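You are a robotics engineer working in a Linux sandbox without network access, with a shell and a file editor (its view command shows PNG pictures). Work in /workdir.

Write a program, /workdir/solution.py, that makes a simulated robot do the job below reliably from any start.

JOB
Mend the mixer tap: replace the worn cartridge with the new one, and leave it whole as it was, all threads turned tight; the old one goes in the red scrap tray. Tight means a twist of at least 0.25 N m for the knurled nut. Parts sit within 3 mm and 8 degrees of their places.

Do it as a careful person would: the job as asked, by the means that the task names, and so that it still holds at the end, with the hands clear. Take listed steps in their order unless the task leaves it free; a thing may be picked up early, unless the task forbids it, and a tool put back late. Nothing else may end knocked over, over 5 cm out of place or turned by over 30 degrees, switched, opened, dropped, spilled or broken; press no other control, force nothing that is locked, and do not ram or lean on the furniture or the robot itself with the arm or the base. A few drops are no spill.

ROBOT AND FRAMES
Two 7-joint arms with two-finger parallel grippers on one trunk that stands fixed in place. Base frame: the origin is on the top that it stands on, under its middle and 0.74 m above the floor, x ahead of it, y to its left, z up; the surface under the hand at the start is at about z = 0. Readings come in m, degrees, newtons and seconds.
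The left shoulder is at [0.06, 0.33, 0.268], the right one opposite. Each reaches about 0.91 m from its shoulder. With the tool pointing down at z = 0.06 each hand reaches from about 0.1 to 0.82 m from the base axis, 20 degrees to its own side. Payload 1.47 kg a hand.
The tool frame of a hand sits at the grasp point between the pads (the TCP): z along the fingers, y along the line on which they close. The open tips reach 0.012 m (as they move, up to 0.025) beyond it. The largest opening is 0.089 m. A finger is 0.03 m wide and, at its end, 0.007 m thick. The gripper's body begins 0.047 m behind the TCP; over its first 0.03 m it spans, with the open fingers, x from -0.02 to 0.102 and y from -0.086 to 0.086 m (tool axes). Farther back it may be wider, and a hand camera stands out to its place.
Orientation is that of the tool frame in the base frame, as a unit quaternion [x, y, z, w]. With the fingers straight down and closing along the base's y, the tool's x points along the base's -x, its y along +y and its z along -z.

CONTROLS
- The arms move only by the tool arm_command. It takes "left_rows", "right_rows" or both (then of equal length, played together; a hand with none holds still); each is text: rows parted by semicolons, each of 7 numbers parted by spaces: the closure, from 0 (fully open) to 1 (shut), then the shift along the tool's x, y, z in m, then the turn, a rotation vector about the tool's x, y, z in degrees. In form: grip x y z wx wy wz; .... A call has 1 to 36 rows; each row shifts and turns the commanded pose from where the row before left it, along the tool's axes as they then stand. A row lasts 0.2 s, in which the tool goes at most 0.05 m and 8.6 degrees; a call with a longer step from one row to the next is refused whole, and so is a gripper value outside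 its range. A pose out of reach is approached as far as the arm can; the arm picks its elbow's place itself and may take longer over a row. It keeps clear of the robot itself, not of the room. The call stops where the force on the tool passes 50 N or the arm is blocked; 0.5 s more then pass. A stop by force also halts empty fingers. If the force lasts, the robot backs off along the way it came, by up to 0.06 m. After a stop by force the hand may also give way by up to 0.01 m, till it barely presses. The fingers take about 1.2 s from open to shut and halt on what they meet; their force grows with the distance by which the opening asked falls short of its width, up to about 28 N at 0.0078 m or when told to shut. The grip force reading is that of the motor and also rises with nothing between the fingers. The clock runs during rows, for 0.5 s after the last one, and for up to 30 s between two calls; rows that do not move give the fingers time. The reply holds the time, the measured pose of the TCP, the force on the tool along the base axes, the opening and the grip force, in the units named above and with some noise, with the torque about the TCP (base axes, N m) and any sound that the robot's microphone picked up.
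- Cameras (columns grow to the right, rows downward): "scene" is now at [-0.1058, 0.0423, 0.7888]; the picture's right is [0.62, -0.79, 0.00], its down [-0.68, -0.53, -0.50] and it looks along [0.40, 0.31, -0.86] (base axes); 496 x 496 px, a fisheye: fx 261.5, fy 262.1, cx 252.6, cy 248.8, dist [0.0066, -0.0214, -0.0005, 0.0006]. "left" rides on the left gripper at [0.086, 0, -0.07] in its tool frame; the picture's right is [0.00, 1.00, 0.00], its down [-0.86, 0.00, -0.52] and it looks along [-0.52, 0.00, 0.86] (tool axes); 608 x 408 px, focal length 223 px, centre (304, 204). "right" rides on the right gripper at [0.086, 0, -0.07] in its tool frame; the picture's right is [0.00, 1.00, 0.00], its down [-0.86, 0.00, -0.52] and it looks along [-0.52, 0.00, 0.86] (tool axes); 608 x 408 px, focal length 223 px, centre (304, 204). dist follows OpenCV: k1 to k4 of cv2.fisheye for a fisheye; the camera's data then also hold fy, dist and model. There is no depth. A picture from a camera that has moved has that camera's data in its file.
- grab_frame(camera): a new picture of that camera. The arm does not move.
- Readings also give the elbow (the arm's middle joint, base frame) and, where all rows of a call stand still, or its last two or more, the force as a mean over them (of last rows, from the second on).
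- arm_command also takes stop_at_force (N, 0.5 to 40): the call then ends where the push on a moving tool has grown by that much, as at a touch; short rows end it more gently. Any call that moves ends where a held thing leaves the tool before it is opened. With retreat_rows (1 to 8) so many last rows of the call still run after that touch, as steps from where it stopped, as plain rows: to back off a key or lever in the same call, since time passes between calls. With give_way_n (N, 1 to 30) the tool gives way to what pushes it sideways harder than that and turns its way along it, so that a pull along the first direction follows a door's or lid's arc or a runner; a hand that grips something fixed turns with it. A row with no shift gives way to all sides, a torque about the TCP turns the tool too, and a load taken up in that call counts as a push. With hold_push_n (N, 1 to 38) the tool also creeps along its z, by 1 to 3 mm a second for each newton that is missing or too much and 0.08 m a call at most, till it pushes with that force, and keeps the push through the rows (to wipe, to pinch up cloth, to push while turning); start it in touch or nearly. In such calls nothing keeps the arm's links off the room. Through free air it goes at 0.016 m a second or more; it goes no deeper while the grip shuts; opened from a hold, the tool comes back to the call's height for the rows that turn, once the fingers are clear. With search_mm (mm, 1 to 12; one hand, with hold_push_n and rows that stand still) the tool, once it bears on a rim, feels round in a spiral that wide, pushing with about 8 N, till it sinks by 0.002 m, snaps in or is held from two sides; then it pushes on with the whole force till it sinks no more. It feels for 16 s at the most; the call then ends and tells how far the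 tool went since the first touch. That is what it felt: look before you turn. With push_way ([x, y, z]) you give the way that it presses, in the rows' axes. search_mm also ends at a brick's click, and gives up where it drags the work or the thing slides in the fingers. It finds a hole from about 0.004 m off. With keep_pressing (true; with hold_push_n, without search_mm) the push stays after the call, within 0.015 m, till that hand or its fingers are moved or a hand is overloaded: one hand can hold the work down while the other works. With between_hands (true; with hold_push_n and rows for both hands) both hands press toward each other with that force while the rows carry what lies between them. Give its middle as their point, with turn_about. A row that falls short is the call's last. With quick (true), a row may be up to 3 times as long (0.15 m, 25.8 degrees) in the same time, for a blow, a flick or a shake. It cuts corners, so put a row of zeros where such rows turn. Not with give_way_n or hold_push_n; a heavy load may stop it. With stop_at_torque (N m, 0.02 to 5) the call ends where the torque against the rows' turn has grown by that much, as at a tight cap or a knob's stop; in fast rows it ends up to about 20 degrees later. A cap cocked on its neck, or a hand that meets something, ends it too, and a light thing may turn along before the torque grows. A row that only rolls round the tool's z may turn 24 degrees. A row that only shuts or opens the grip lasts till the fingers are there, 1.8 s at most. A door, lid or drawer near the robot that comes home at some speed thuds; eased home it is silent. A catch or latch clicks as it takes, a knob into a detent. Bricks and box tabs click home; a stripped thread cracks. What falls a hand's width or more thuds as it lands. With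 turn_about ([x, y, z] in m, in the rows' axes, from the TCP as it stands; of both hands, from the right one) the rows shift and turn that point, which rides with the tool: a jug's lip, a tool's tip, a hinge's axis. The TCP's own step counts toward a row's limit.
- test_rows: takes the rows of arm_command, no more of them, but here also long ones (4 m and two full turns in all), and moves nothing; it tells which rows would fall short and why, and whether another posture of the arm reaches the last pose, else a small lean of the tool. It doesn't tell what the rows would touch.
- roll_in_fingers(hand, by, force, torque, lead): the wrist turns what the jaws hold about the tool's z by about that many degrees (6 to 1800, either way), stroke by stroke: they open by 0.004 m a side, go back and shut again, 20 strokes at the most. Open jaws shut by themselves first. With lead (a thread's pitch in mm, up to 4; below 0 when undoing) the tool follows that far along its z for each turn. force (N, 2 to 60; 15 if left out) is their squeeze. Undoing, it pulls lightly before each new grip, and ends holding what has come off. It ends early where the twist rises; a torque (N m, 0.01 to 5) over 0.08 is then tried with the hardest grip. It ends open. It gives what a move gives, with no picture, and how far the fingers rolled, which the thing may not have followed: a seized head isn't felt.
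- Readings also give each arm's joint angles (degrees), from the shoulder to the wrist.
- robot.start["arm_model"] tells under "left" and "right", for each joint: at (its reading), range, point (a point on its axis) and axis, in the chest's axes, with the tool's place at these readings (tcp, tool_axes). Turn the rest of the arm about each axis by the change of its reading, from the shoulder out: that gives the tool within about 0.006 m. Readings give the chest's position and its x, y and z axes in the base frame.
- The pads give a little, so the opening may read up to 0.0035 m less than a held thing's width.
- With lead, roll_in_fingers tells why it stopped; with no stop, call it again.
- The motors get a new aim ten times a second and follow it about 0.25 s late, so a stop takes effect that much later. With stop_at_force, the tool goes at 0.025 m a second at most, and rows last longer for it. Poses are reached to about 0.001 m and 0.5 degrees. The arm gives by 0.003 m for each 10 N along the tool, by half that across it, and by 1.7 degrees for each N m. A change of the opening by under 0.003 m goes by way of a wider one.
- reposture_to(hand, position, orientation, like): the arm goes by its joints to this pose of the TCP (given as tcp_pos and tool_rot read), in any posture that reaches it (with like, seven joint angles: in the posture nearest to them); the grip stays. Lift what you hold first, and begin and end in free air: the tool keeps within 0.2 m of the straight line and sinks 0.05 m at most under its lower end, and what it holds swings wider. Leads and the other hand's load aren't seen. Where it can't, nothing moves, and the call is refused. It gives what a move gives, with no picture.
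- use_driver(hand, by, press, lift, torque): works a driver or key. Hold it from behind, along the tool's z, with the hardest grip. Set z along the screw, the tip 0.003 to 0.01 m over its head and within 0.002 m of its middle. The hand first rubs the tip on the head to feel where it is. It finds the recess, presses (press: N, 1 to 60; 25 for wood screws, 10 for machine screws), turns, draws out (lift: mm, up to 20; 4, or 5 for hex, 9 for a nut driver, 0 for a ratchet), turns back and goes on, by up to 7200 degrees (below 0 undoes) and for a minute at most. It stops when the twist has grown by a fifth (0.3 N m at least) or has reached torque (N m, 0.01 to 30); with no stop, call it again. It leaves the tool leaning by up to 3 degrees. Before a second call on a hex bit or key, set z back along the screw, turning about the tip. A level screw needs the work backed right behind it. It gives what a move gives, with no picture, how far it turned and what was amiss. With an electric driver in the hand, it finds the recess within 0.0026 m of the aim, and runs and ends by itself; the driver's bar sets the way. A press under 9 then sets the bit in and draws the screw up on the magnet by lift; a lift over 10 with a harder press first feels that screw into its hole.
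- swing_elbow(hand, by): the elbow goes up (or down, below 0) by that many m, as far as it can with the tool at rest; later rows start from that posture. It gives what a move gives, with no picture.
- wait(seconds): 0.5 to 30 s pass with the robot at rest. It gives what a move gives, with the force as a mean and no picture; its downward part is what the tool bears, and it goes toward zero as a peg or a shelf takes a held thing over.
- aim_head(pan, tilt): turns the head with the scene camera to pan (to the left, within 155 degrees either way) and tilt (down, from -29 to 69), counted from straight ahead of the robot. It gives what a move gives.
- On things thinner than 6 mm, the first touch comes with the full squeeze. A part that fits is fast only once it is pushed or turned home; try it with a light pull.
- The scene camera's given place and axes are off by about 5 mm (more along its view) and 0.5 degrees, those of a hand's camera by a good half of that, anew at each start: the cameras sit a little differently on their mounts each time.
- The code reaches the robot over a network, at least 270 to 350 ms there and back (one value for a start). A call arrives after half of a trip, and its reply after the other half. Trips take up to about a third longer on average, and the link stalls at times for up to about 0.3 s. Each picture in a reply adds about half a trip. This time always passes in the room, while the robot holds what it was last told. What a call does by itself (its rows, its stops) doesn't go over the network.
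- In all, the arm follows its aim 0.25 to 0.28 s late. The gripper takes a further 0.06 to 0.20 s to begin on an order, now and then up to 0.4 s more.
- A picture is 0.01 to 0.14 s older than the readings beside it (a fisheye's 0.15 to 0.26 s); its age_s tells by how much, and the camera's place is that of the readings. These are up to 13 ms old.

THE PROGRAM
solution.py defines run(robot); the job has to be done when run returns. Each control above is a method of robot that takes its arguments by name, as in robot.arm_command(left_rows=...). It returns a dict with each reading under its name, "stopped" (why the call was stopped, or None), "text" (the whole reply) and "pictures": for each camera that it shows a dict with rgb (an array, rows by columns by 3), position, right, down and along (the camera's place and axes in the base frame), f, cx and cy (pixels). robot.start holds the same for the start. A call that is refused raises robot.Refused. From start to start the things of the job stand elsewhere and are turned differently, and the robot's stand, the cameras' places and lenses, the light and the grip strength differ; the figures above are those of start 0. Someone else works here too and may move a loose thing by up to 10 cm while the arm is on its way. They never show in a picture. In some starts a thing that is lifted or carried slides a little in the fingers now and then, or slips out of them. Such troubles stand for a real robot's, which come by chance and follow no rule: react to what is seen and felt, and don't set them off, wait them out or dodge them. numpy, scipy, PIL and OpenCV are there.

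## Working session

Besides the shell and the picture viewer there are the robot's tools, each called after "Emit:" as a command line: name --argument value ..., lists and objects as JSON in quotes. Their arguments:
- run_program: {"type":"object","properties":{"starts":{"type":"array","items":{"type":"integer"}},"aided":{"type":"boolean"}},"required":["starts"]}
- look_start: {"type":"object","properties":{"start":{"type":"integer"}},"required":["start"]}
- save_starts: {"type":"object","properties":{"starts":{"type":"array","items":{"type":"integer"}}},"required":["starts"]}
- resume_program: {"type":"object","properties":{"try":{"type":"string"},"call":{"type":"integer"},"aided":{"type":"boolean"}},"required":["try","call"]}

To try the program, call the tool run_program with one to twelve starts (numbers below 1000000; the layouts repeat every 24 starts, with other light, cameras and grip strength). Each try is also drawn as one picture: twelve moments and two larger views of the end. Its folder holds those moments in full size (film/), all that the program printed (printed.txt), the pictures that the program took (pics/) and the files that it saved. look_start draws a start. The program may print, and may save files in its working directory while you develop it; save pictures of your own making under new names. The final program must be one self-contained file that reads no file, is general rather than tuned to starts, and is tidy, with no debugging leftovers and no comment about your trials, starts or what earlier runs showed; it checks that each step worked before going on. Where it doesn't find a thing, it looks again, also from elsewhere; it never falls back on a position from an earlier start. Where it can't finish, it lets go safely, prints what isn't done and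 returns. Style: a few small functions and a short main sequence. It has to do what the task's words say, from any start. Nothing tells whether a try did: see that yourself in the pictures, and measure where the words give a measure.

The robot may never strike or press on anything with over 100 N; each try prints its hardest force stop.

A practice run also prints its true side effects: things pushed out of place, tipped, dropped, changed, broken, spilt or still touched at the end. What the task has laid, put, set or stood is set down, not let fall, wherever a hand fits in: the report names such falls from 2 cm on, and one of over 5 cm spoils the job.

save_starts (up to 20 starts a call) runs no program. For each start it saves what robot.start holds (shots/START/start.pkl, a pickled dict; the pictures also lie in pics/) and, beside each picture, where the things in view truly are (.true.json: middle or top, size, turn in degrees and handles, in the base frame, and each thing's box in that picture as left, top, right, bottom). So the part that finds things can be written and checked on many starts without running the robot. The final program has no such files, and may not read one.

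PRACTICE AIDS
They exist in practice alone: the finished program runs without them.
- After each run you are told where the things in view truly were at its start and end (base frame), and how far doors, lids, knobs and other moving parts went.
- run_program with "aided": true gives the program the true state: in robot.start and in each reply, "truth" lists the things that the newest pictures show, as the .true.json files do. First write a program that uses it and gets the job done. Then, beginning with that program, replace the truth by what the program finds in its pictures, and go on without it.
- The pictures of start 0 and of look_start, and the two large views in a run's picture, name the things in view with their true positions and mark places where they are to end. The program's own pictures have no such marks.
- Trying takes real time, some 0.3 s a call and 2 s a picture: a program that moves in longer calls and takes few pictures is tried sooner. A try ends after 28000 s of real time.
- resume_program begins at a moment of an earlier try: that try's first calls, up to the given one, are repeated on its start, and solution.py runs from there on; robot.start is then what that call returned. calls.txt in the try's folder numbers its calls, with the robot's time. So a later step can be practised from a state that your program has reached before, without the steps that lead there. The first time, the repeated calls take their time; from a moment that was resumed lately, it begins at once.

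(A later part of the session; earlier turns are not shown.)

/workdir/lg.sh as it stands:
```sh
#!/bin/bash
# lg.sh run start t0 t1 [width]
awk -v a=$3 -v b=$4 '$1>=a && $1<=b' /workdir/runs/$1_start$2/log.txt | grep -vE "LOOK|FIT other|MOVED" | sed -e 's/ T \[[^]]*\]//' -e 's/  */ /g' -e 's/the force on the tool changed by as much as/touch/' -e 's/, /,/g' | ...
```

```bash
cd /workdir; python3 dev/slips.py 034; ./lg.sh 034 87 650 740 170; echo; ./lg.sh 034 88 380 520 150 | grep -v "move\|fingers"
```

```text
034_start79 232.8 trim dome move from [ 0.15 -0.13  0.23] at [ 0.15 -0.13  0.11] -> [ 0.16 -0.07  0.01] 180
034_start79 623.2 knurled nut reposture_to from [ 0.07 -0.13  0.23] at [-0.    0.    0.23] -> [-0.05 -0.13  0.01] 180
034_start79 1175.5 handle move from [ 0.29 -0.07  0.06] at [ 0.29 -0.07  0.24] -> [ 0.24 -0.09  0.01] 174
034_start84 487.7 knurled nut move from [-0.33  0.09  0.02] at [-0.33  0.09  0.05] -> [-0.33  0.09  0.01] 0
034_start85 310.9 worn cartridge move from [ 0.   -0.    0.14] at [ 0.   -0.    0.18] -> [-0.    0.    0.12] 0
034_start85 434.6 new cartridge move from [-0.12 -0.03  0.09] at [-0.13 -0.03  0.14] -> [-0.12 -0.03  0.04] 0
034_start87 712.0 trim dome reposture_to from [ 0.31 -0.16  0.23] at [ 0.02 -0.01  0.24] -> [ 0.07 -1.33 -0.71] 90
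 650.9 feel l [0.5812,0.0644,0.1458] h 46.8 lean 0.0 F [0.7,0.0,1.7] w 0.0322 J [27 26 0 95 0 58 73] stopped in row 22 (left hand): touch 
 652.7 move l [0.5804,0.0647,0.2305] h 46.8 lean 0.1 F [0.0,0.8,-0.5] w 0.0322 J [27 22 0 87 0 70 73] 
 652.7 PRESS knurled nut proud 0.3
 652.7 TRUE {'name': 'knurled nut','centre': [0.58,0.065,0.113],'size': [0.048,0.048,0.016],'yaw': 175.0,'tilt': 0,'foot_top_z': [0.105,0.121]}
 652.7 STEP fit knurled nut True
 655.5 fingers l [0.5802,0.0649,0.2298] h 46.8 lean 0.1 F [-0.25,-0.04,0.24] w 0.0887 J [27 22 0 87 0 70 73] 
 658.0 reposture_to l [0.2973,0.1463,0.2299] h -37.7 lean 0.3 F [-0.9,-0.4,0.0] w 0.0887 J [ 37 -34 0 147 0 66 0] 
 658.0 SEARCH trim dome score 0.49 shape 0 at [0.2993 0.1461 0. ] err [0.3 0.1] yaw -83.0
 658.0 PICK trim dome left
 660.9 fingers l [0.2975,0.146,0.23] h -37.8 lean 0.1 F [-0.12,0.23,0.01] w 0.0887 J [ 37 -34 0 147 0 66 0] 
 663.4 reposture_to l [0.299,0.1462,0.2296] h 255.1 lean 0.1 F [-0.6,0.7,0.1] w 0.0887 J [ 37 -33 0 147 0 66 -67] 
 671.2 move l [0.2995,0.1455,0.0707] h 254.8 lean 0.1 F [-0.8,0.0,-0.1] w 0.0887 J [ 37 -14 0 162 0 32 -67] 
 671.2 FIT score 0.01 shape 0 at [0.2824 0.152 0. ] err [ 10.4 -76. ] yaw -83.0
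 671.2 FIT score 0.02 shape 1 at [0.2848 0.1446 0. ] err [ 12.8 -83.4] yaw 22.6
 671.2 FIT score 0.01 shape 2 at [0.3112 0.1663 0. ] err [ 39.2 -61.7] yaw -83.0
 671.2 PRINT fit trim dome: the trim dome is not where it was
 673.7 fingers l [0.2994,0.1454,0.0707] h 254.7 lean 0.1 F [0.02,0.41,0.1] w 0.0887 J [ 37 -14 0 162 0 32 -67] 
 676.0 move l [0.299,0.1459,0.23] h 254.7 lean 0.1 F [0.0,0.6,0.1] w 0.0887 J [ 37 -33 0 147 0 66 -67] 
 678.6 reposture_to l [0.2983,0.1459,0.2299] h -37.6 lean 0.1 F [1.3,0.0,-0.4] w 0.0887 J [ 36 -34 0 147 0 66 0] 
 678.6 SEARCH trim dome score 0.48 shape 0 at [0.2726 0.229 0. ] err [0.6 1. ] yaw -83.0
 682.3 reposture_to l [0.2737,0.23,0.2299] h -24.8 lean 0.2 F [0.4,0.8,0.1] w 0.0887 J [ 24 -50 0 156 0 74 0] 
 682.3 SEARCH trim dome score 0.47 shape 0 at [0.2719 0.2285 0. ] err [-0.1 0.5] yaw -83.0
 682.3 PICK trim dome left
 685.3 fingers l [0.2738,0.2298,0.2299] h -25.0 lean 0.2 F [-0.04,0.08,-0.17] w 0.0887 J [ 24 -49 0 155 0 74 0] 
 693.1 move l [0.2725,0.2296,0.07] h -29.9 lean 0.2 F [1.0,0.0,-0.1] w 0.0887 J [ 25 -31 0 174 0 36 -4] 
 693.1 FIT score 0.41 shape 0 at [0.2714 0.2285 0. ] err [-0.6 0.5] yaw -83.0
 693.1 FIT score 0.20 shape 1 at [0.2838 0.222 0. ] err [11.8 -6. ] yaw 67.6
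 693.1 FIT score 0.20 shape 2 at [0.2774 0.2273 0. ] err [ 5.4 -0.7] yaw -83.0
 696.2 move l [0.2714,0.2284,0.0712] h -30.4 lean 0.3 F [0.3,0.5,-0.3] w 0.0887 J [ 25 -31 0 174 0 36 -4] 
 700.6 feel l [0.2712,0.2279,0.0245] h -30.3 lean 0.3 F [0.6,-0.2,0.6] w 0.0887 J [ 25 -17 0 176 0 20 -4] 
 702.1 move l [0.2718,0.2292,0.0255] h -29.8 lean 0.3 F [-0.1,-0.5,-0.3] w 0.0887 J [ 25 -17 0 176 0 21 -5] 
 704.5 fingers l [0.2717,0.2291,0.0254] h -29.8 lean 0.3 F [-0.02,0.05,0.31] w 0.054 J [ 25 -17 0 176 0 21 -4] 
 706.4 move l [0.272,0.2287,0.0556] h -29.8 lean 0.3 F [-0.5,-0.9,-1.4] w 0.054 J [ 25 -27 0 175 0 31 -4] 
 706.4 HELD trim dome in tool [-0.2 -0.4 25.6] centre [-0.2 -0.3 11.6] yaw err -83.0 tilt 0 tilt (0,0)
 709.5 move l [0.272,0.2275,0.2301] h -29.8 lean 0.4 F [-0.4,-0.2,-0.3] w 0.0533 J [ 25 -49 0 155 0 74 -4] 
 712.0 reposture_to l [0.5623,0.0739,0.2403] h -27.2 lean 0.9 F [0.1,-0.4,-1.9] w 0.0001 J [24 18 3 90 0 71 0] heard: thud,thud,thud stopped (left hand): the held thing l
 712.0 PRINT fit trim dome: the trim dome slipped from the fingers
 713.6 fingers l [0.5626,0.0745,0.2428] h -27.2 lean 0.7 F [-0.11,-0.06,-0.08] w 0.0322 J [24 18 3 90 0 71 0] 
 715.9 reposture_to l [0.5807,0.0641,0.2299] h -87.6 lean 0.0 F [0.0,0.2,0.4] w 0.0322 J [ 27 22 0 87 0 70 -60] 
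 717.8 move l [0.5802,0.0649,0.2079] h -87.5 lean 0.0 F [-0.4,0.3,0.2] w 0.0322 J [ 27 22 0 90 0 67 -60] 
 723.2 feel l [0.58,0.0648,0.1483] h -87.5 lean 0.0 F [-0.4,-0.2,0.6] w 0.0322 J [ 26 26 0 95 0 58 -60] 
 725.1 move l [0.5802,0.0656,0.2297] h -87.5 lean 0.0 F [-0.7,0.1,0.0] w 0.0322 J [ 26 22 0 87 0 70 -60] 
 725.1 PRESS trim dome proud -6.2
 725.1 TRUE {'name': 'trim dome','centre': [0.512,1.399,-0.713],'size': [0.054,0.054,0.028],'yaw': 83.0,'tilt': 90,'foot_top_z': [-0.751,-0.676]}
 728.1 fingers l [0.5802,0.0657,0.2293] h -87.1 lean 0.0 F [0.04,0.18,-0.08] w 0.0883 J [ 26 22 0 87 0 70 -59] 
 730.4 reposture_to l [0.4176,0.1521,0.2295] h -26.6 lean 0.2 F [0.1,-0.7,-0.6] w 0.0883 J [ 27 -13 0 130 0 62 0] 
 730.4 SEARCH trim dome score 0.04 shape 1 at [0.4088 0.1609 0. ] err [ -103.2 -1238.1] yaw 77.6 tilt 90
 736.3 reposture_to l [0.4299,0.0628,0.2302] h -36.0 lean 0.1 F [0.2,-0.4,0.3] w 0.0883 J [ 31 -2 4 119 0 63 0] 
 736.3 SEARCH trim dome score 0.05 shape 1 at [0.4797 0.0558 0. ] err [ -32.3 -1343.2] yaw -173.0 tilt 90

 387.4 reposture_to r [0.2737,-0.1242,0.2297] h 43.9 lean 0.0 F [-0.2,0.1,0.5] w 0.089 J [ 43 -35 0 147 0 67 0] 
 387.4 SEARCH worn cartridge score 0.26 shape 1 at [ 0.4942 -0.2609 0. ] err [ 220.2 -137.9] yaw -146.5
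 396.1 reposture_to r [0.3641,-0.2689,0.2299] h 93.0 lean 0.3 F [0.3,-0.3,0.5] w 0.089 J [ 12 -31 0 145 0 66 -81] 
 396.1 SEARCH worn cartridge score 0.21 shape 1 at [ 0.5048 -0.2516 0. ] err [ 230.8 -128.6] yaw -64.0
 396.1 PICK worn cartridge right
 405.8 reposture_to r [0.4739,-0.2488,0.2299] h 175.0 lean 0.1 F [0.1,-0.3,0.0] w 0.0591 J [ 13 -8 -2 126 0 62 -163] 
 415.6 FIT score 0.04 shape 0 at [ 0.5137 -0.2384 0. ] err [ 239.7 -115.4] yaw -60.9 STALE
 415.6 FIT score 0.02 shape 1 at [ 0.4876 -0.2372 0. ] err [ 213.6 -114.2] yaw -144.6 STALE
 415.6 PRINT scrap worn cartridge: the worn cartridge is not where it was
 421.4 release r [0.4542,-0.2485,0.1058] h 174.9 lean 29.8 F [0.3,-1.0,-0.4] w 0.0748 J [ -27 -11 33 159 -53 0 -114] 
 432.1 reposture_to r [0.4336,-0.4712,0.3496] h -21.0 lean 0.2 F [0.1,-0.4,0.3] w 0.0748 J [-18 -15 -1 112 0 82 0] 
 435.5 reposture_to r [0.1713,-0.3723,1.1284] h -20.5 lean 175.0 F [0.6,0.1,0.1] w 0.0748 J [-14 -8 -3 49 0 -35 -1] 
 439.3 reposture_to l [0.3812,0.0933,0.3495] h -36.4 lean 0.2 F [-0.4,-0.3,0.4] w 0.0887 J [ 35 -15 0 113 0 82 0] 
 441.2 reposture_to l [0.2917,0.3439,0.2294] h 3.6 lean 0.3 F [-0.4,-0.2,0.4] w 0.0887 J [ -3 -51 0 156 0 74 0] 
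 441.2 SEARCH scrap tray score 0.43 shape 0 at [0.2933 0.3801 0. ] err [-1.7 0.1] yaw -0.2
 450.9 reposture_to l [0.3808,0.0933,0.3501] h -36.5 lean 0.1 F [-0.7,-0.3,-0.8] w 0.0887 J [ 37 -15 0 112 0 82 0] 
 455.1 reposture_to l [0.1568,0.2591,1.1282] h -36.7 lean 175.0 F [0.1,1.8,-0.2] w 0.0887 J [ 38 -8 -1 49 0 -35 0] 
 458.6 reposture_to r [0.434,-0.471,0.3494] h -20.7 lean 0.1 F [-0.3,-0.5,-0.3] w 0.0887 J [-21 -15 1 112 0 82 0] 
 461.2 reposture_to r [0.3585,-0.2499,0.2298] h 89.4 lean 0.3 F [0.2,-0.3,0.3] w 0.0887 J [ 14 -32 0 145 0 66 -74] 
 461.2 SEARCH worn cartridge score 0.39 shape 0 at [ 0.2746 -0.1237 0. ] err [ 0.6 -0.7] yaw -4.6
 467.9 reposture_to r [0.2745,-0.1238,0.2298] h 43.8 lean 0.1 F [0.0,0.0,0.4] w 0.0887 J [ 42 -34 1 147 0 67 0] 
 467.9 SEARCH worn cartridge score 0.27 shape 1 at [ 0.4942 -0.2599 0. ] err [ 220.2 -136.9] yaw -147.1
 467.9 PICK worn cartridge right
 481.4 reposture_to r [0.4945,-0.2605,0.3492] h 256.9 lean 0.3 F [0.4,-0.8,-0.2] w 0.0589 J [ 10 -7 -1 104 0 82 112] 
 493.5 FIT score 0.04 shape 0 at [ 0.5006 -0.2505 0. ] err [ 226.6 -127.5] yaw 15.4
 493.5 FIT score 0.20 shape 1 at [ 0.5019 -0.2579 0. ] err [ 227.9 -134.9] yaw -59.6
 504.4 reposture_to r [0.4716,-0.2494,0.2302] h 164.1 lean 0.1 F [0.2,-1.0,-0.2] w 0.0589 J [ 13 -9 -2 126 0 62 -152] 
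 514.3 FIT score 0.03 shape 0 at [ 0.4968 -0.2749 0. ] err [ 222.8 -151.9] yaw -77.1 STALE
 514.3 FIT score 0.02 shape 1 at [ 0.4818 -0.2628 0. ] err [ 207.8 -139.8] yaw 11.6 STALE
 514.3 PRINT scrap worn cartridge: the worn cartridge is not where it was
 519.8 release r [0.4515,-0.2441,0.1064] h 164.6 lean 29.9 F [0.4,-0.2,0.0] w 0.0749 J [-17 -10 28 157 -58 9 -97] 
```

```bash
cd /workdir && ls && wc -l src/* && cat mk.sh && cat src/a_head.py
```

```text
__pycache__
dev
last.sh
lg.sh
ls_truth.py
mk.sh
mka.sh
mont.py
pics
runs
shots
solution.py
src
start0
v
   86 src/a_head.py
  191 src/b_arm.py
  187 src/c_see.py
   85 src/c_shapes.py
  244 src/d_cell.py
  309 src/e_job.py
 1102 total
#!/bin/bash
# usage: mk.sh [dev]
cd /workdir; cat src/a_head.py src/c_see.py src/c_shapes.py src/b_arm.py src/d_cell.py src/e_job.py > solution.py
for f in "$@"; do cat dev/$f.py >> solution.py; done; python3 dev/names.py; wc -l solution.py
"""Replace the cartridge of a mixer tap and put the tap together again.

The things are found by drawing their shapes into the pictures and matching edges and colours. The arm nearest to the
tap (the fitter) takes it apart and fits it; the other one helps where the fitter cannot reach. Lengths are in metres
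and angles in degrees; p is a position, and r holds the axes of a hand as columns, both in the base frame.
"""
from contextlib import suppress
from dataclasses import dataclass, replace
from itertools import product

import cv2
import numpy as np
from scipy.optimize import least_squares
from scipy.spatial.transform import Rotation

UP = np.array([0.0, 0.0, 1.0])
HOVER, HIGH = 0.23, 0.35    # tool heights that clear the tap, and the leaflet too
OPENING = 0.089             # of the fingers
PADS, TIPS = 0.018, 0.024   # how far beyond the TCP the fingers pinch, and where they end
PRONE, RAISED = -30, 60     # the hand's pitch for taking a fallen part, and for standing it up
BANKED = 55                 # its tilt to the side for standing up a part that it holds by top and foot
PITCH = 0.0015              # of the nut's thread
STROKE = 240                # degrees that the wrist turns the nut with one grip
TIGHT = 0.25                # N m
ASKEW = 0.018               # by how much the width of a held part can differ from its own
STANDOFF = 0.045            # from where the hand feels its way to a part or the table
CELL = 0.006                # the step of the table's map
LEVELS = np.arange(0, 0.2, 0.015)
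GRID = np.stack(np.meshgrid(np.arange(-0.5, 1.1, CELL), np.arange(-1, 1, CELL), 0.0, indexing="ij"), -1)[:, :, 0]


class Failed(Exception):
    """A step did not work."""


def unit(angle):
    """The level direction with that bearing."""
    return np.array([np.cos(np.radians(angle)), np.sin(np.radians(angle)), 0.0])


def bearing(v):
    return np.degrees(np.arctan2(v[1], v[0]))


def wrap(angle):
    return (angle + 180) % 360 - 180


def spin(axis, angle):
    """The matrix of a turn about the axis."""
    return Rotation.from_rotvec(np.multiply(axis, angle), degrees=True).as_matrix()


def at(p, z):
    """The point over p at that height."""
    return np.array([p[0], p[1], z])


def apart(p, q):
    """Horizontal distance."""
    return np.linalg.norm((np.asarray(p) - q)[..., :2], axis=-1)


def cells(points):
    """The rows and columns of the map under the points."""
    return np.int32(np.clip(np.round((points - GRID[0, 0])[..., :2] / CELL), 0, np.subtract(GRID.shape[:2], 1)))


def lookup(values, points):
    """What a map holds under the points."""
    return values[tuple(np.moveaxis(cells(points), -1, 0))]


def distances(free):
    """For each cell, the distance to the nearest one that is not free."""
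    return cv2.distanceTransform(np.uint8(free), cv2.DIST_L2, 5) * CELL


def peaks(values, spacing, count):
    """The points of the map with the highest values above zero, spaced apart."""
    found, values = [], values.copy()
    while len(found) < count and values.max() > 0:
        found.append(GRID.reshape(-1, 3)[values.argmax()])
        values[apart(GRID, found[-1]) < spacing] = 0
    return found
```

```bash
cd /workdir && cat src/c_see.py src/c_shapes.py
```

```text
# ---------------------------------------------------------------- seeing

@dataclass(frozen=True, eq=False)
class Shape:
    """The look of a thing: convex pieces, each a colour (or None) and its corners. The first gives the main colour."""
    pieces: list
    turns: int = 1              # how many turns about the vertical a search has to try
    ground: str = "table"       # the colour around it
    axis: tuple = (0, 0, 1)     # where its top points
    underside: tuple = ()       # further pieces that show from the side of its foot


@dataclass
class Place:
    """Where a thing is: the middle of its foot, its turn, and how well which shape matched a picture there."""
    p: np.ndarray
    yaw: float = 0.0
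    shape: Shape = None
    score: float = 0.0

    def put(self, points):
        """Take points from the thing's own frame to the base frame."""
        return self.p + points @ spin(UP, self.yaw).T

    @property
    def axis(self):
        return spin(UP, self.yaw) @ self.shape.axis

    @property
    def upright(self):
        return self.axis[2] > 0.9


# Ranges of red over blue, of green over both, and the most brightness: logarithms, less those of the table.
COLOURS = {"table": ((-0.3, 0.22), (-0.08, 0.08), 9), "grey": ((0.2, 0.68), (-0.1, 0.1), 9),
           "black": ((0.18, 0.7), (-0.1, 0.1), -0.35), "wood": ((0.6, 1.3), (-0.12, 0.14), 9),
           "brass": ((0.65, 9), (0.12, 9), 9), "red": ((0.55, 9), (-9, -0.12), 9), "blue": ((-9, 0.35), (-9, -0.06), 9)}
SURE = 0.15     # the least score of a match that counts


def within(x, low, high, fringe):
    """One inside the range and zero outside, with a soft fringe."""
    return np.clip(np.minimum(x - low, high - x) / fringe + 0.5, 0, 1)


def blur(image, sigma):
    return cv2.GaussianBlur(image, (0, 0), sigma)


def edges(image):
    """The strength of the image's edges, and their doubled direction as a vector of that length."""
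    gy, gx = np.gradient(image, axis=(0, 1))
    strength = np.sqrt((gx * gx + gy * gy).sum(2, keepdims=True)) + 1e-6
    return strength, np.dstack([(gx * gx - gy * gy).sum(2), 2 * (gx * gy).sum(2)]) / strength


def summit(scores):
    """The column and row of the highest score, to a fraction of a pixel."""
    row, column = np.unravel_index(scores.argmax(), scores.shape)
    padded = np.pad(scores, 1, "reflect")
    triples = padded[row + 1, column:column + 3], padded[row:row + 3, column + 1]
    return np.add((column, row), [(c - a) / (4 * b - 2 * a - 2 * c + 1e-9) for a, b, c in triples])


class View:
    """A picture with its camera, its edges, and its colours as told against those at some points of the table."""

    def __init__(self, picture, table, mount):
        self.picture = picture
        self.remount(mount)
        rgb = blur(picture["rgb"].astype(np.float32), 0.7)
        strength, direction = edges(rgb / (blur(rgb.mean(2), 8)[..., None] + 15))
        self.edges = direction / (strength + 0.06)
        log = np.log(rgb + 5)
        samples = self.sample(log, table[:, None])[:, 0]
        samples = samples[samples.min(1) > 2.5] if samples.min(1).max() > 2.5 else log.reshape(-1, 3)
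        bluer = samples[np.argsort(samples[:, 0] - samples[:, 2])[:len(samples) // 2 + 1]]
        red, green, blue = np.moveaxis(log - np.median(bluer, 0), 2, 0)
        warm, tint, light = red - blue, green - (red + blue) / 2, (red + green + blue) / 3
        self.off_hue = blur(warm - 3 * tint, 2)
        self.colours = {name: within(warm, *warms, 0.16) * within(tint, *tints, 0.06) * within(light, -9, lightest, 0.4)
                        for name, (warms, tints, lightest) in COLOURS.items()}
        glare = within(rgb[..., :2].min(2), 245, 999, 10)
        self.colours["brass"] = np.maximum(self.colours["brass"], glare)

    def remount(self, mount):
        """Correct the camera's given pose by a shift and a turn in its own axes."""
        axes = np.column_stack([self.picture[k] for k in ("right", "down", "along")])
        self.eye = self.picture["position"] + axes @ mount[:3]
        self.axes = axes @ Rotation.from_rotvec(mount[3:]).as_matrix()

    def project(self, points):
        """The columns and rows at which the points show."""
        camera = self.picture
        d = (points - self.eye) @ self.axes
        if camera.get("model") == "fisheye":
            r = np.hypot(d[..., :1], d[..., 1:2]) + 1e-9
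            angle = np.arctan2(r, d[..., 2:])
            scale = angle * np.polyval([*camera["dist"][::-1], 1], np.minimum(angle, 1.2)**2) / r
        else:
            scale = 1 / np.maximum(d[..., 2:], 1e-4)
        return d[..., :2] * scale * [camera["f"], camera.get("fy", camera["f"])] + [camera["cx"], camera["cy"]]

    def sample(self, image, points):
        """The image's values at a grid of points in space; zero outside the picture."""
        return cv2.remap(image, self.project(points).astype(np.float32), None, cv2.INTER_LINEAR)

    def blank(self, corners):
        """Paint over what the convex piece with these corners covers, as bare table."""
        outline = cv2.convexHull(np.int32(np.clip(self.project(corners), -1000, 1600)))
        for name, image in {"edges": self.edges, **self.colours}.items():
            paint = int(name == "table")
            cv2.polylines(cv2.fillConvexPoly(image, outline, paint), [outline], True, paint, 3)

    def sketch(self, place):
        """Draw the shape at its place: the drawing's corner in the picture, its pieces' colours, and their masks."""
        shape = place.shape
        pieces = sorted(shape.pieces, key=lambda piece: (np.max(piece[1] @ shape.axis).round(5),
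                                                         -apart(place.put(piece[1].mean(0)), self.eye)))
        if place.axis @ (self.eye - place.p) < 0:
            pieces = [*pieces[::-1], *shape.underside]
        outlines = [np.clip(self.project(place.put(corners)), -100, 700) for _, corners in pieces]
        corner = np.floor(np.concatenate(outlines).min(0)).astype(int) - 5
        size = np.ceil(np.concatenate(outlines).max(0)).astype(int) + 6 - corner
        zoom = int(np.clip(250 / size.max(), 1, 4))
        canvas = np.zeros(size[::-1] * zoom, np.uint8)
        for k, outline in enumerate(outlines, 1):
            hull = cv2.convexHull(np.int32(((outline - corner + 0.5) * zoom - 0.5) * 16))
            cv2.fillConvexPoly(canvas, hull, k, shift=4)
        colours = [shape.ground] + [colour for colour, _ in pieces]
        masks = [cv2.resize(np.float32(canvas == k), size, interpolation=cv2.INTER_AREA) for k in range(len(colours))]
        return corner, colours, np.dstack(masks)

    def match(self, place, slack, soft=0.6):
        """Slide the shape from its place by up to slack pixels to where it fits best; the score is 1 at most."""
        corner, colours, masks = self.sketch(place)

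        def slide(image, weights):
            shift = np.column_stack([np.eye(2), slack - corner])
            window = cv2.warpAffine(image, shift, np.add(masks.shape[1::-1], 2 * slack), flags=cv2.INTER_NEAREST)
            return cv2.matchTemplate(window, weights, cv2.TM_CCORR)

        strength, direction = edges(masks)
        scores = np.maximum(slide(self.edges, blur(direction, soft) / (strength.sum() + 1)), 0)
        masks[..., 0] *= blur(masks[..., 0], 2.5) < 0.95
        wanted = set(colours) - {None}
        for name in wanted:
            mask = masks[..., [colour == name for colour in colours]].sum(2)
            scores *= ((slide(self.colours[name], mask) + 2) / (mask.sum() + 2) * 0.8 + 0.2)**(2 / len(wanted))
        middle = place.p + place.shape.pieces[0][1][:, 2].max() * UP
        pixels_per_metre = (self.project(middle + 1e-4 * np.eye(3)[:2]) - self.project(middle)).T / 1e-4
        shift = np.linalg.lstsq(pixels_per_metre, summit(scores) - slack)[0]
        return replace(place, p=place.p + at(shift, 0), score=float(scores.max()))

    def refine(self, place):
        """Improve a rough match, turning it by ever smaller steps."""
        step = 180 / place.shape.turns
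        for _ in range(5 if place.shape.turns > 1 else 2):
            yaws = place.yaw + step * np.array([-1, 0, 1] if place.shape.turns > 1 else [0])
            place, step = best(self.match(replace(place, yaw=yaw), 4) for yaw in yaws), step / 2
        return place

    def fit(self, shape, p, slack):
        """The best match of the shape within about slack metres of p."""
        pixels = int(slack * self.picture["f"] / np.linalg.norm(p - self.eye)) + 2
        rough = [self.match(Place(p, yaw, shape), pixels, 1.5) for yaw in np.arange(shape.turns) * 360 / shape.turns]
        return best(self.refine(place) for place in sorted(rough, key=lambda place: -place.score)[:2])

    def search(self, shapes, region, guesses=()):
        """Match the shapes at the guesses, then where in the region their colour stands out from the table."""
        colour, corners = shapes[0].pieces[0]
        points, size = GRID + corners.mean(0) * UP, np.ptp(corners[:, 1])
        own, table = (self.sample(self.colours[name], points) for name in (colour, "table"))
        own = cv2.morphologyEx(own, cv2.MORPH_TOPHAT, np.ones((int(1.6 * size / CELL),) * 2))
        promise = blur(own, size / CELL / 3) * blur(table, size / CELL) * region
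        found = Place(np.zeros(3))
        for p in [*guesses, *peaks(promise - 0.02, size, 5)]:
            fits = (self.fit(shape, p, 0.6 * size) for shape in shapes)
            found = best([found, *(place for place in fits if lookup(region, place.p))])
            if found.score > 1.5 * SURE:
                break
        return found


def best(places):
    return max(places, key=lambda place: place.score, default=Place(np.zeros(3)))


# ---------------------------------------------------------------- the things

def circle(radius, centre=(0, 0), arc=(0, 360)):
    return np.array([at(centre, 0) + radius * unit(a) for a in np.linspace(*arc, 25)])


def oblong(x0, x1, y):
    return np.array([[x0, -y, 0], [x1, -y, 0], [x1, y, 0], [x0, y, 0]])


def piece(colour, *layers):
    """The convex piece round some outlines, each at its height."""
    return [(colour, np.concatenate([outline + z * UP for outline, z in layers]))]


def solid(colour, outline, z0, z1):
    """A prism whose top stands out against its sides."""
    return piece(colour, (outline, z0), (outline, z1)) + piece(colour, (outline, z1 + 1e-4))


def resting(pieces, underside, turns, falls, ground="table"):
    """The shapes of a part upright, and fallen over by each triple of turns about z, x and y."""
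    shapes, body = [Shape(pieces, turns, ground)], pieces[0][1]
    for fall in falls:
        r = Rotation.from_euler("zxy", fall, degrees=True).as_matrix()
        shift = at(r[:, 2] * body[:, 2].max() / 2, np.min(body @ r[2]))
        top, bottom = ([(colour, corners @ r.T - shift) for colour, corners in side] for side in (pieces, underside))
        shapes.append(Shape(top, turns if fall[2] > 90 else max(turns, 18), ground, r[:, 2], bottom))
    return tuple(shapes)


def cartridge(colour, stem):
    """The shapes of a cartridge upright and lying."""
    pieces = solid(colour, circle(0.0175), 0, 0.036) + solid(stem, oblong(-0.0048, 0.0048, 0.0048), 0.051, 0.066)
    neck = piece(None, (circle(0.012), 0.036), (circle(0.012), 0.051))
    lying = resting(pieces[:3] + neck, [], 18, [(0, 0, 90)], None)[1]
    for shade, arc in ("blue", (-32, 32)), (colour, (32, 148)), ("red", (148, 212)), (colour, (212, 328)):
        sector = np.concatenate([circle(0.0117, arc=arc), circle(0.0057, arc=arc)])
        pieces += piece(shade, (sector, 0.036), (sector, 0.051))
    return Shape(pieces, 18, None), lying


@dataclass(frozen=True, eq=False)
class Part:
    name: str
    shapes: tuple       # the upright one first
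    width: float = 0    # between the fingers
    grip: float = 0     # height of the TCP over its foot when held
    gap: float = 0      # between the fingertips when they press it home,
    top: float = 0      # and how high over its foot they then touch it
    seat: float = 0     # height of its foot when fitted,
    entry: float = 0    # and when it first meets the tap
    sure: float = SURE  # more for a part whose colour is common in the room


DOTS = {"red": np.array([-0.044, -0.0325, 0]), "blue": np.array([0.044, -0.0325, 0])}     # on the tap's block
BLOCK_TOP = 0.02
SPOUT = [(circle(0.011)[:, ::-1] + (x, 0, 0), z) for x, z in ((0.025, 0.057), (0.16, 0.094), (0.185, 0.088))]
LEVER = [(oblong(0.016, 0.017, 0.0065), 0.0185)] + [(oblong(0.08, 0.081, 0.007), z) for z in (0.028, 0.032)]

TAP = Part("tap", (Shape(
    solid("wood", oblong(-0.06, 0.06, 0.05), 0, BLOCK_TOP) + piece(None, (circle(0.026), 0.02), (circle(0.026), 0.106))
    + piece(None, (oblong(-0.086, -0.06, 0.014), 0.004)) + piece(None, (oblong(0.06, 0.086, 0.014), 0.004))
    + piece(None, *SPOUT)
    + sum((piece(colour, (circle(0.008, p), BLOCK_TOP + 2e-4)) for colour, p in DOTS.items()), []), 24),))
TRAY = Part("scrap tray", (Shape(solid("red", oblong(-0.065, 0.065, 0.05), 0, 0.03), 24),))
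HANDLE = Part("handle", resting(
    piece("grey", (circle(0.018), 0), (circle(0.018), 0.018), (circle(0.015), 0.022))
    + piece("grey", (circle(0.015), 0.0221)) + piece("grey", *LEVER),
    piece("grey", (circle(0.018), 0)) + piece(None, (oblong(-0.006, 0.006, 0.006), 0)),
    36, [(-8, 90, 0), (8, -90, 0), (0, 0, 186)]),
    width=0.036, grip=0.0255, gap=0, top=0.0255, seat=0.135, entry=0.149, sure=0.2)
DOME = Part("trim dome", resting(
    piece("black", (circle(0.027), 0), (circle(0.027), 0.016), (circle(0.022), 0.0235), (circle(0.013), 0.0255))
    + piece(None, (circle(0.013), 0.0256)), piece(None, (circle(0.013), 0.0245)), 1, [(0, 0, 90), (0, 0, 180)]),
    width=0.054, grip=0.0255, gap=0.032, top=0.0275, seat=0.103, entry=0.149, sure=0.2)
NUT = Part("knurled nut", resting(
    solid("brass", circle(0.024), 0, 0.0143) + piece(None, (circle(0.0123), 0.0145)),
    piece("brass", (circle(0.02), 0)) + piece(None, (circle(0.0123), 0.012)), 1, [(0, 0, 90), (0, 0, 180)]),
    width=0.048, grip=0.025, gap=0.032, top=0.0165, seat=0.105, entry=0.149)
NEW = Part("new cartridge", cartridge("grey", "brass"),
           width=0.024, grip=0.063, gap=0, top=0.069, seat=0.08, entry=0.113)
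WORN = replace(NEW, name="worn cartridge", shapes=cartridge("wood", None), sure=0.2)
```

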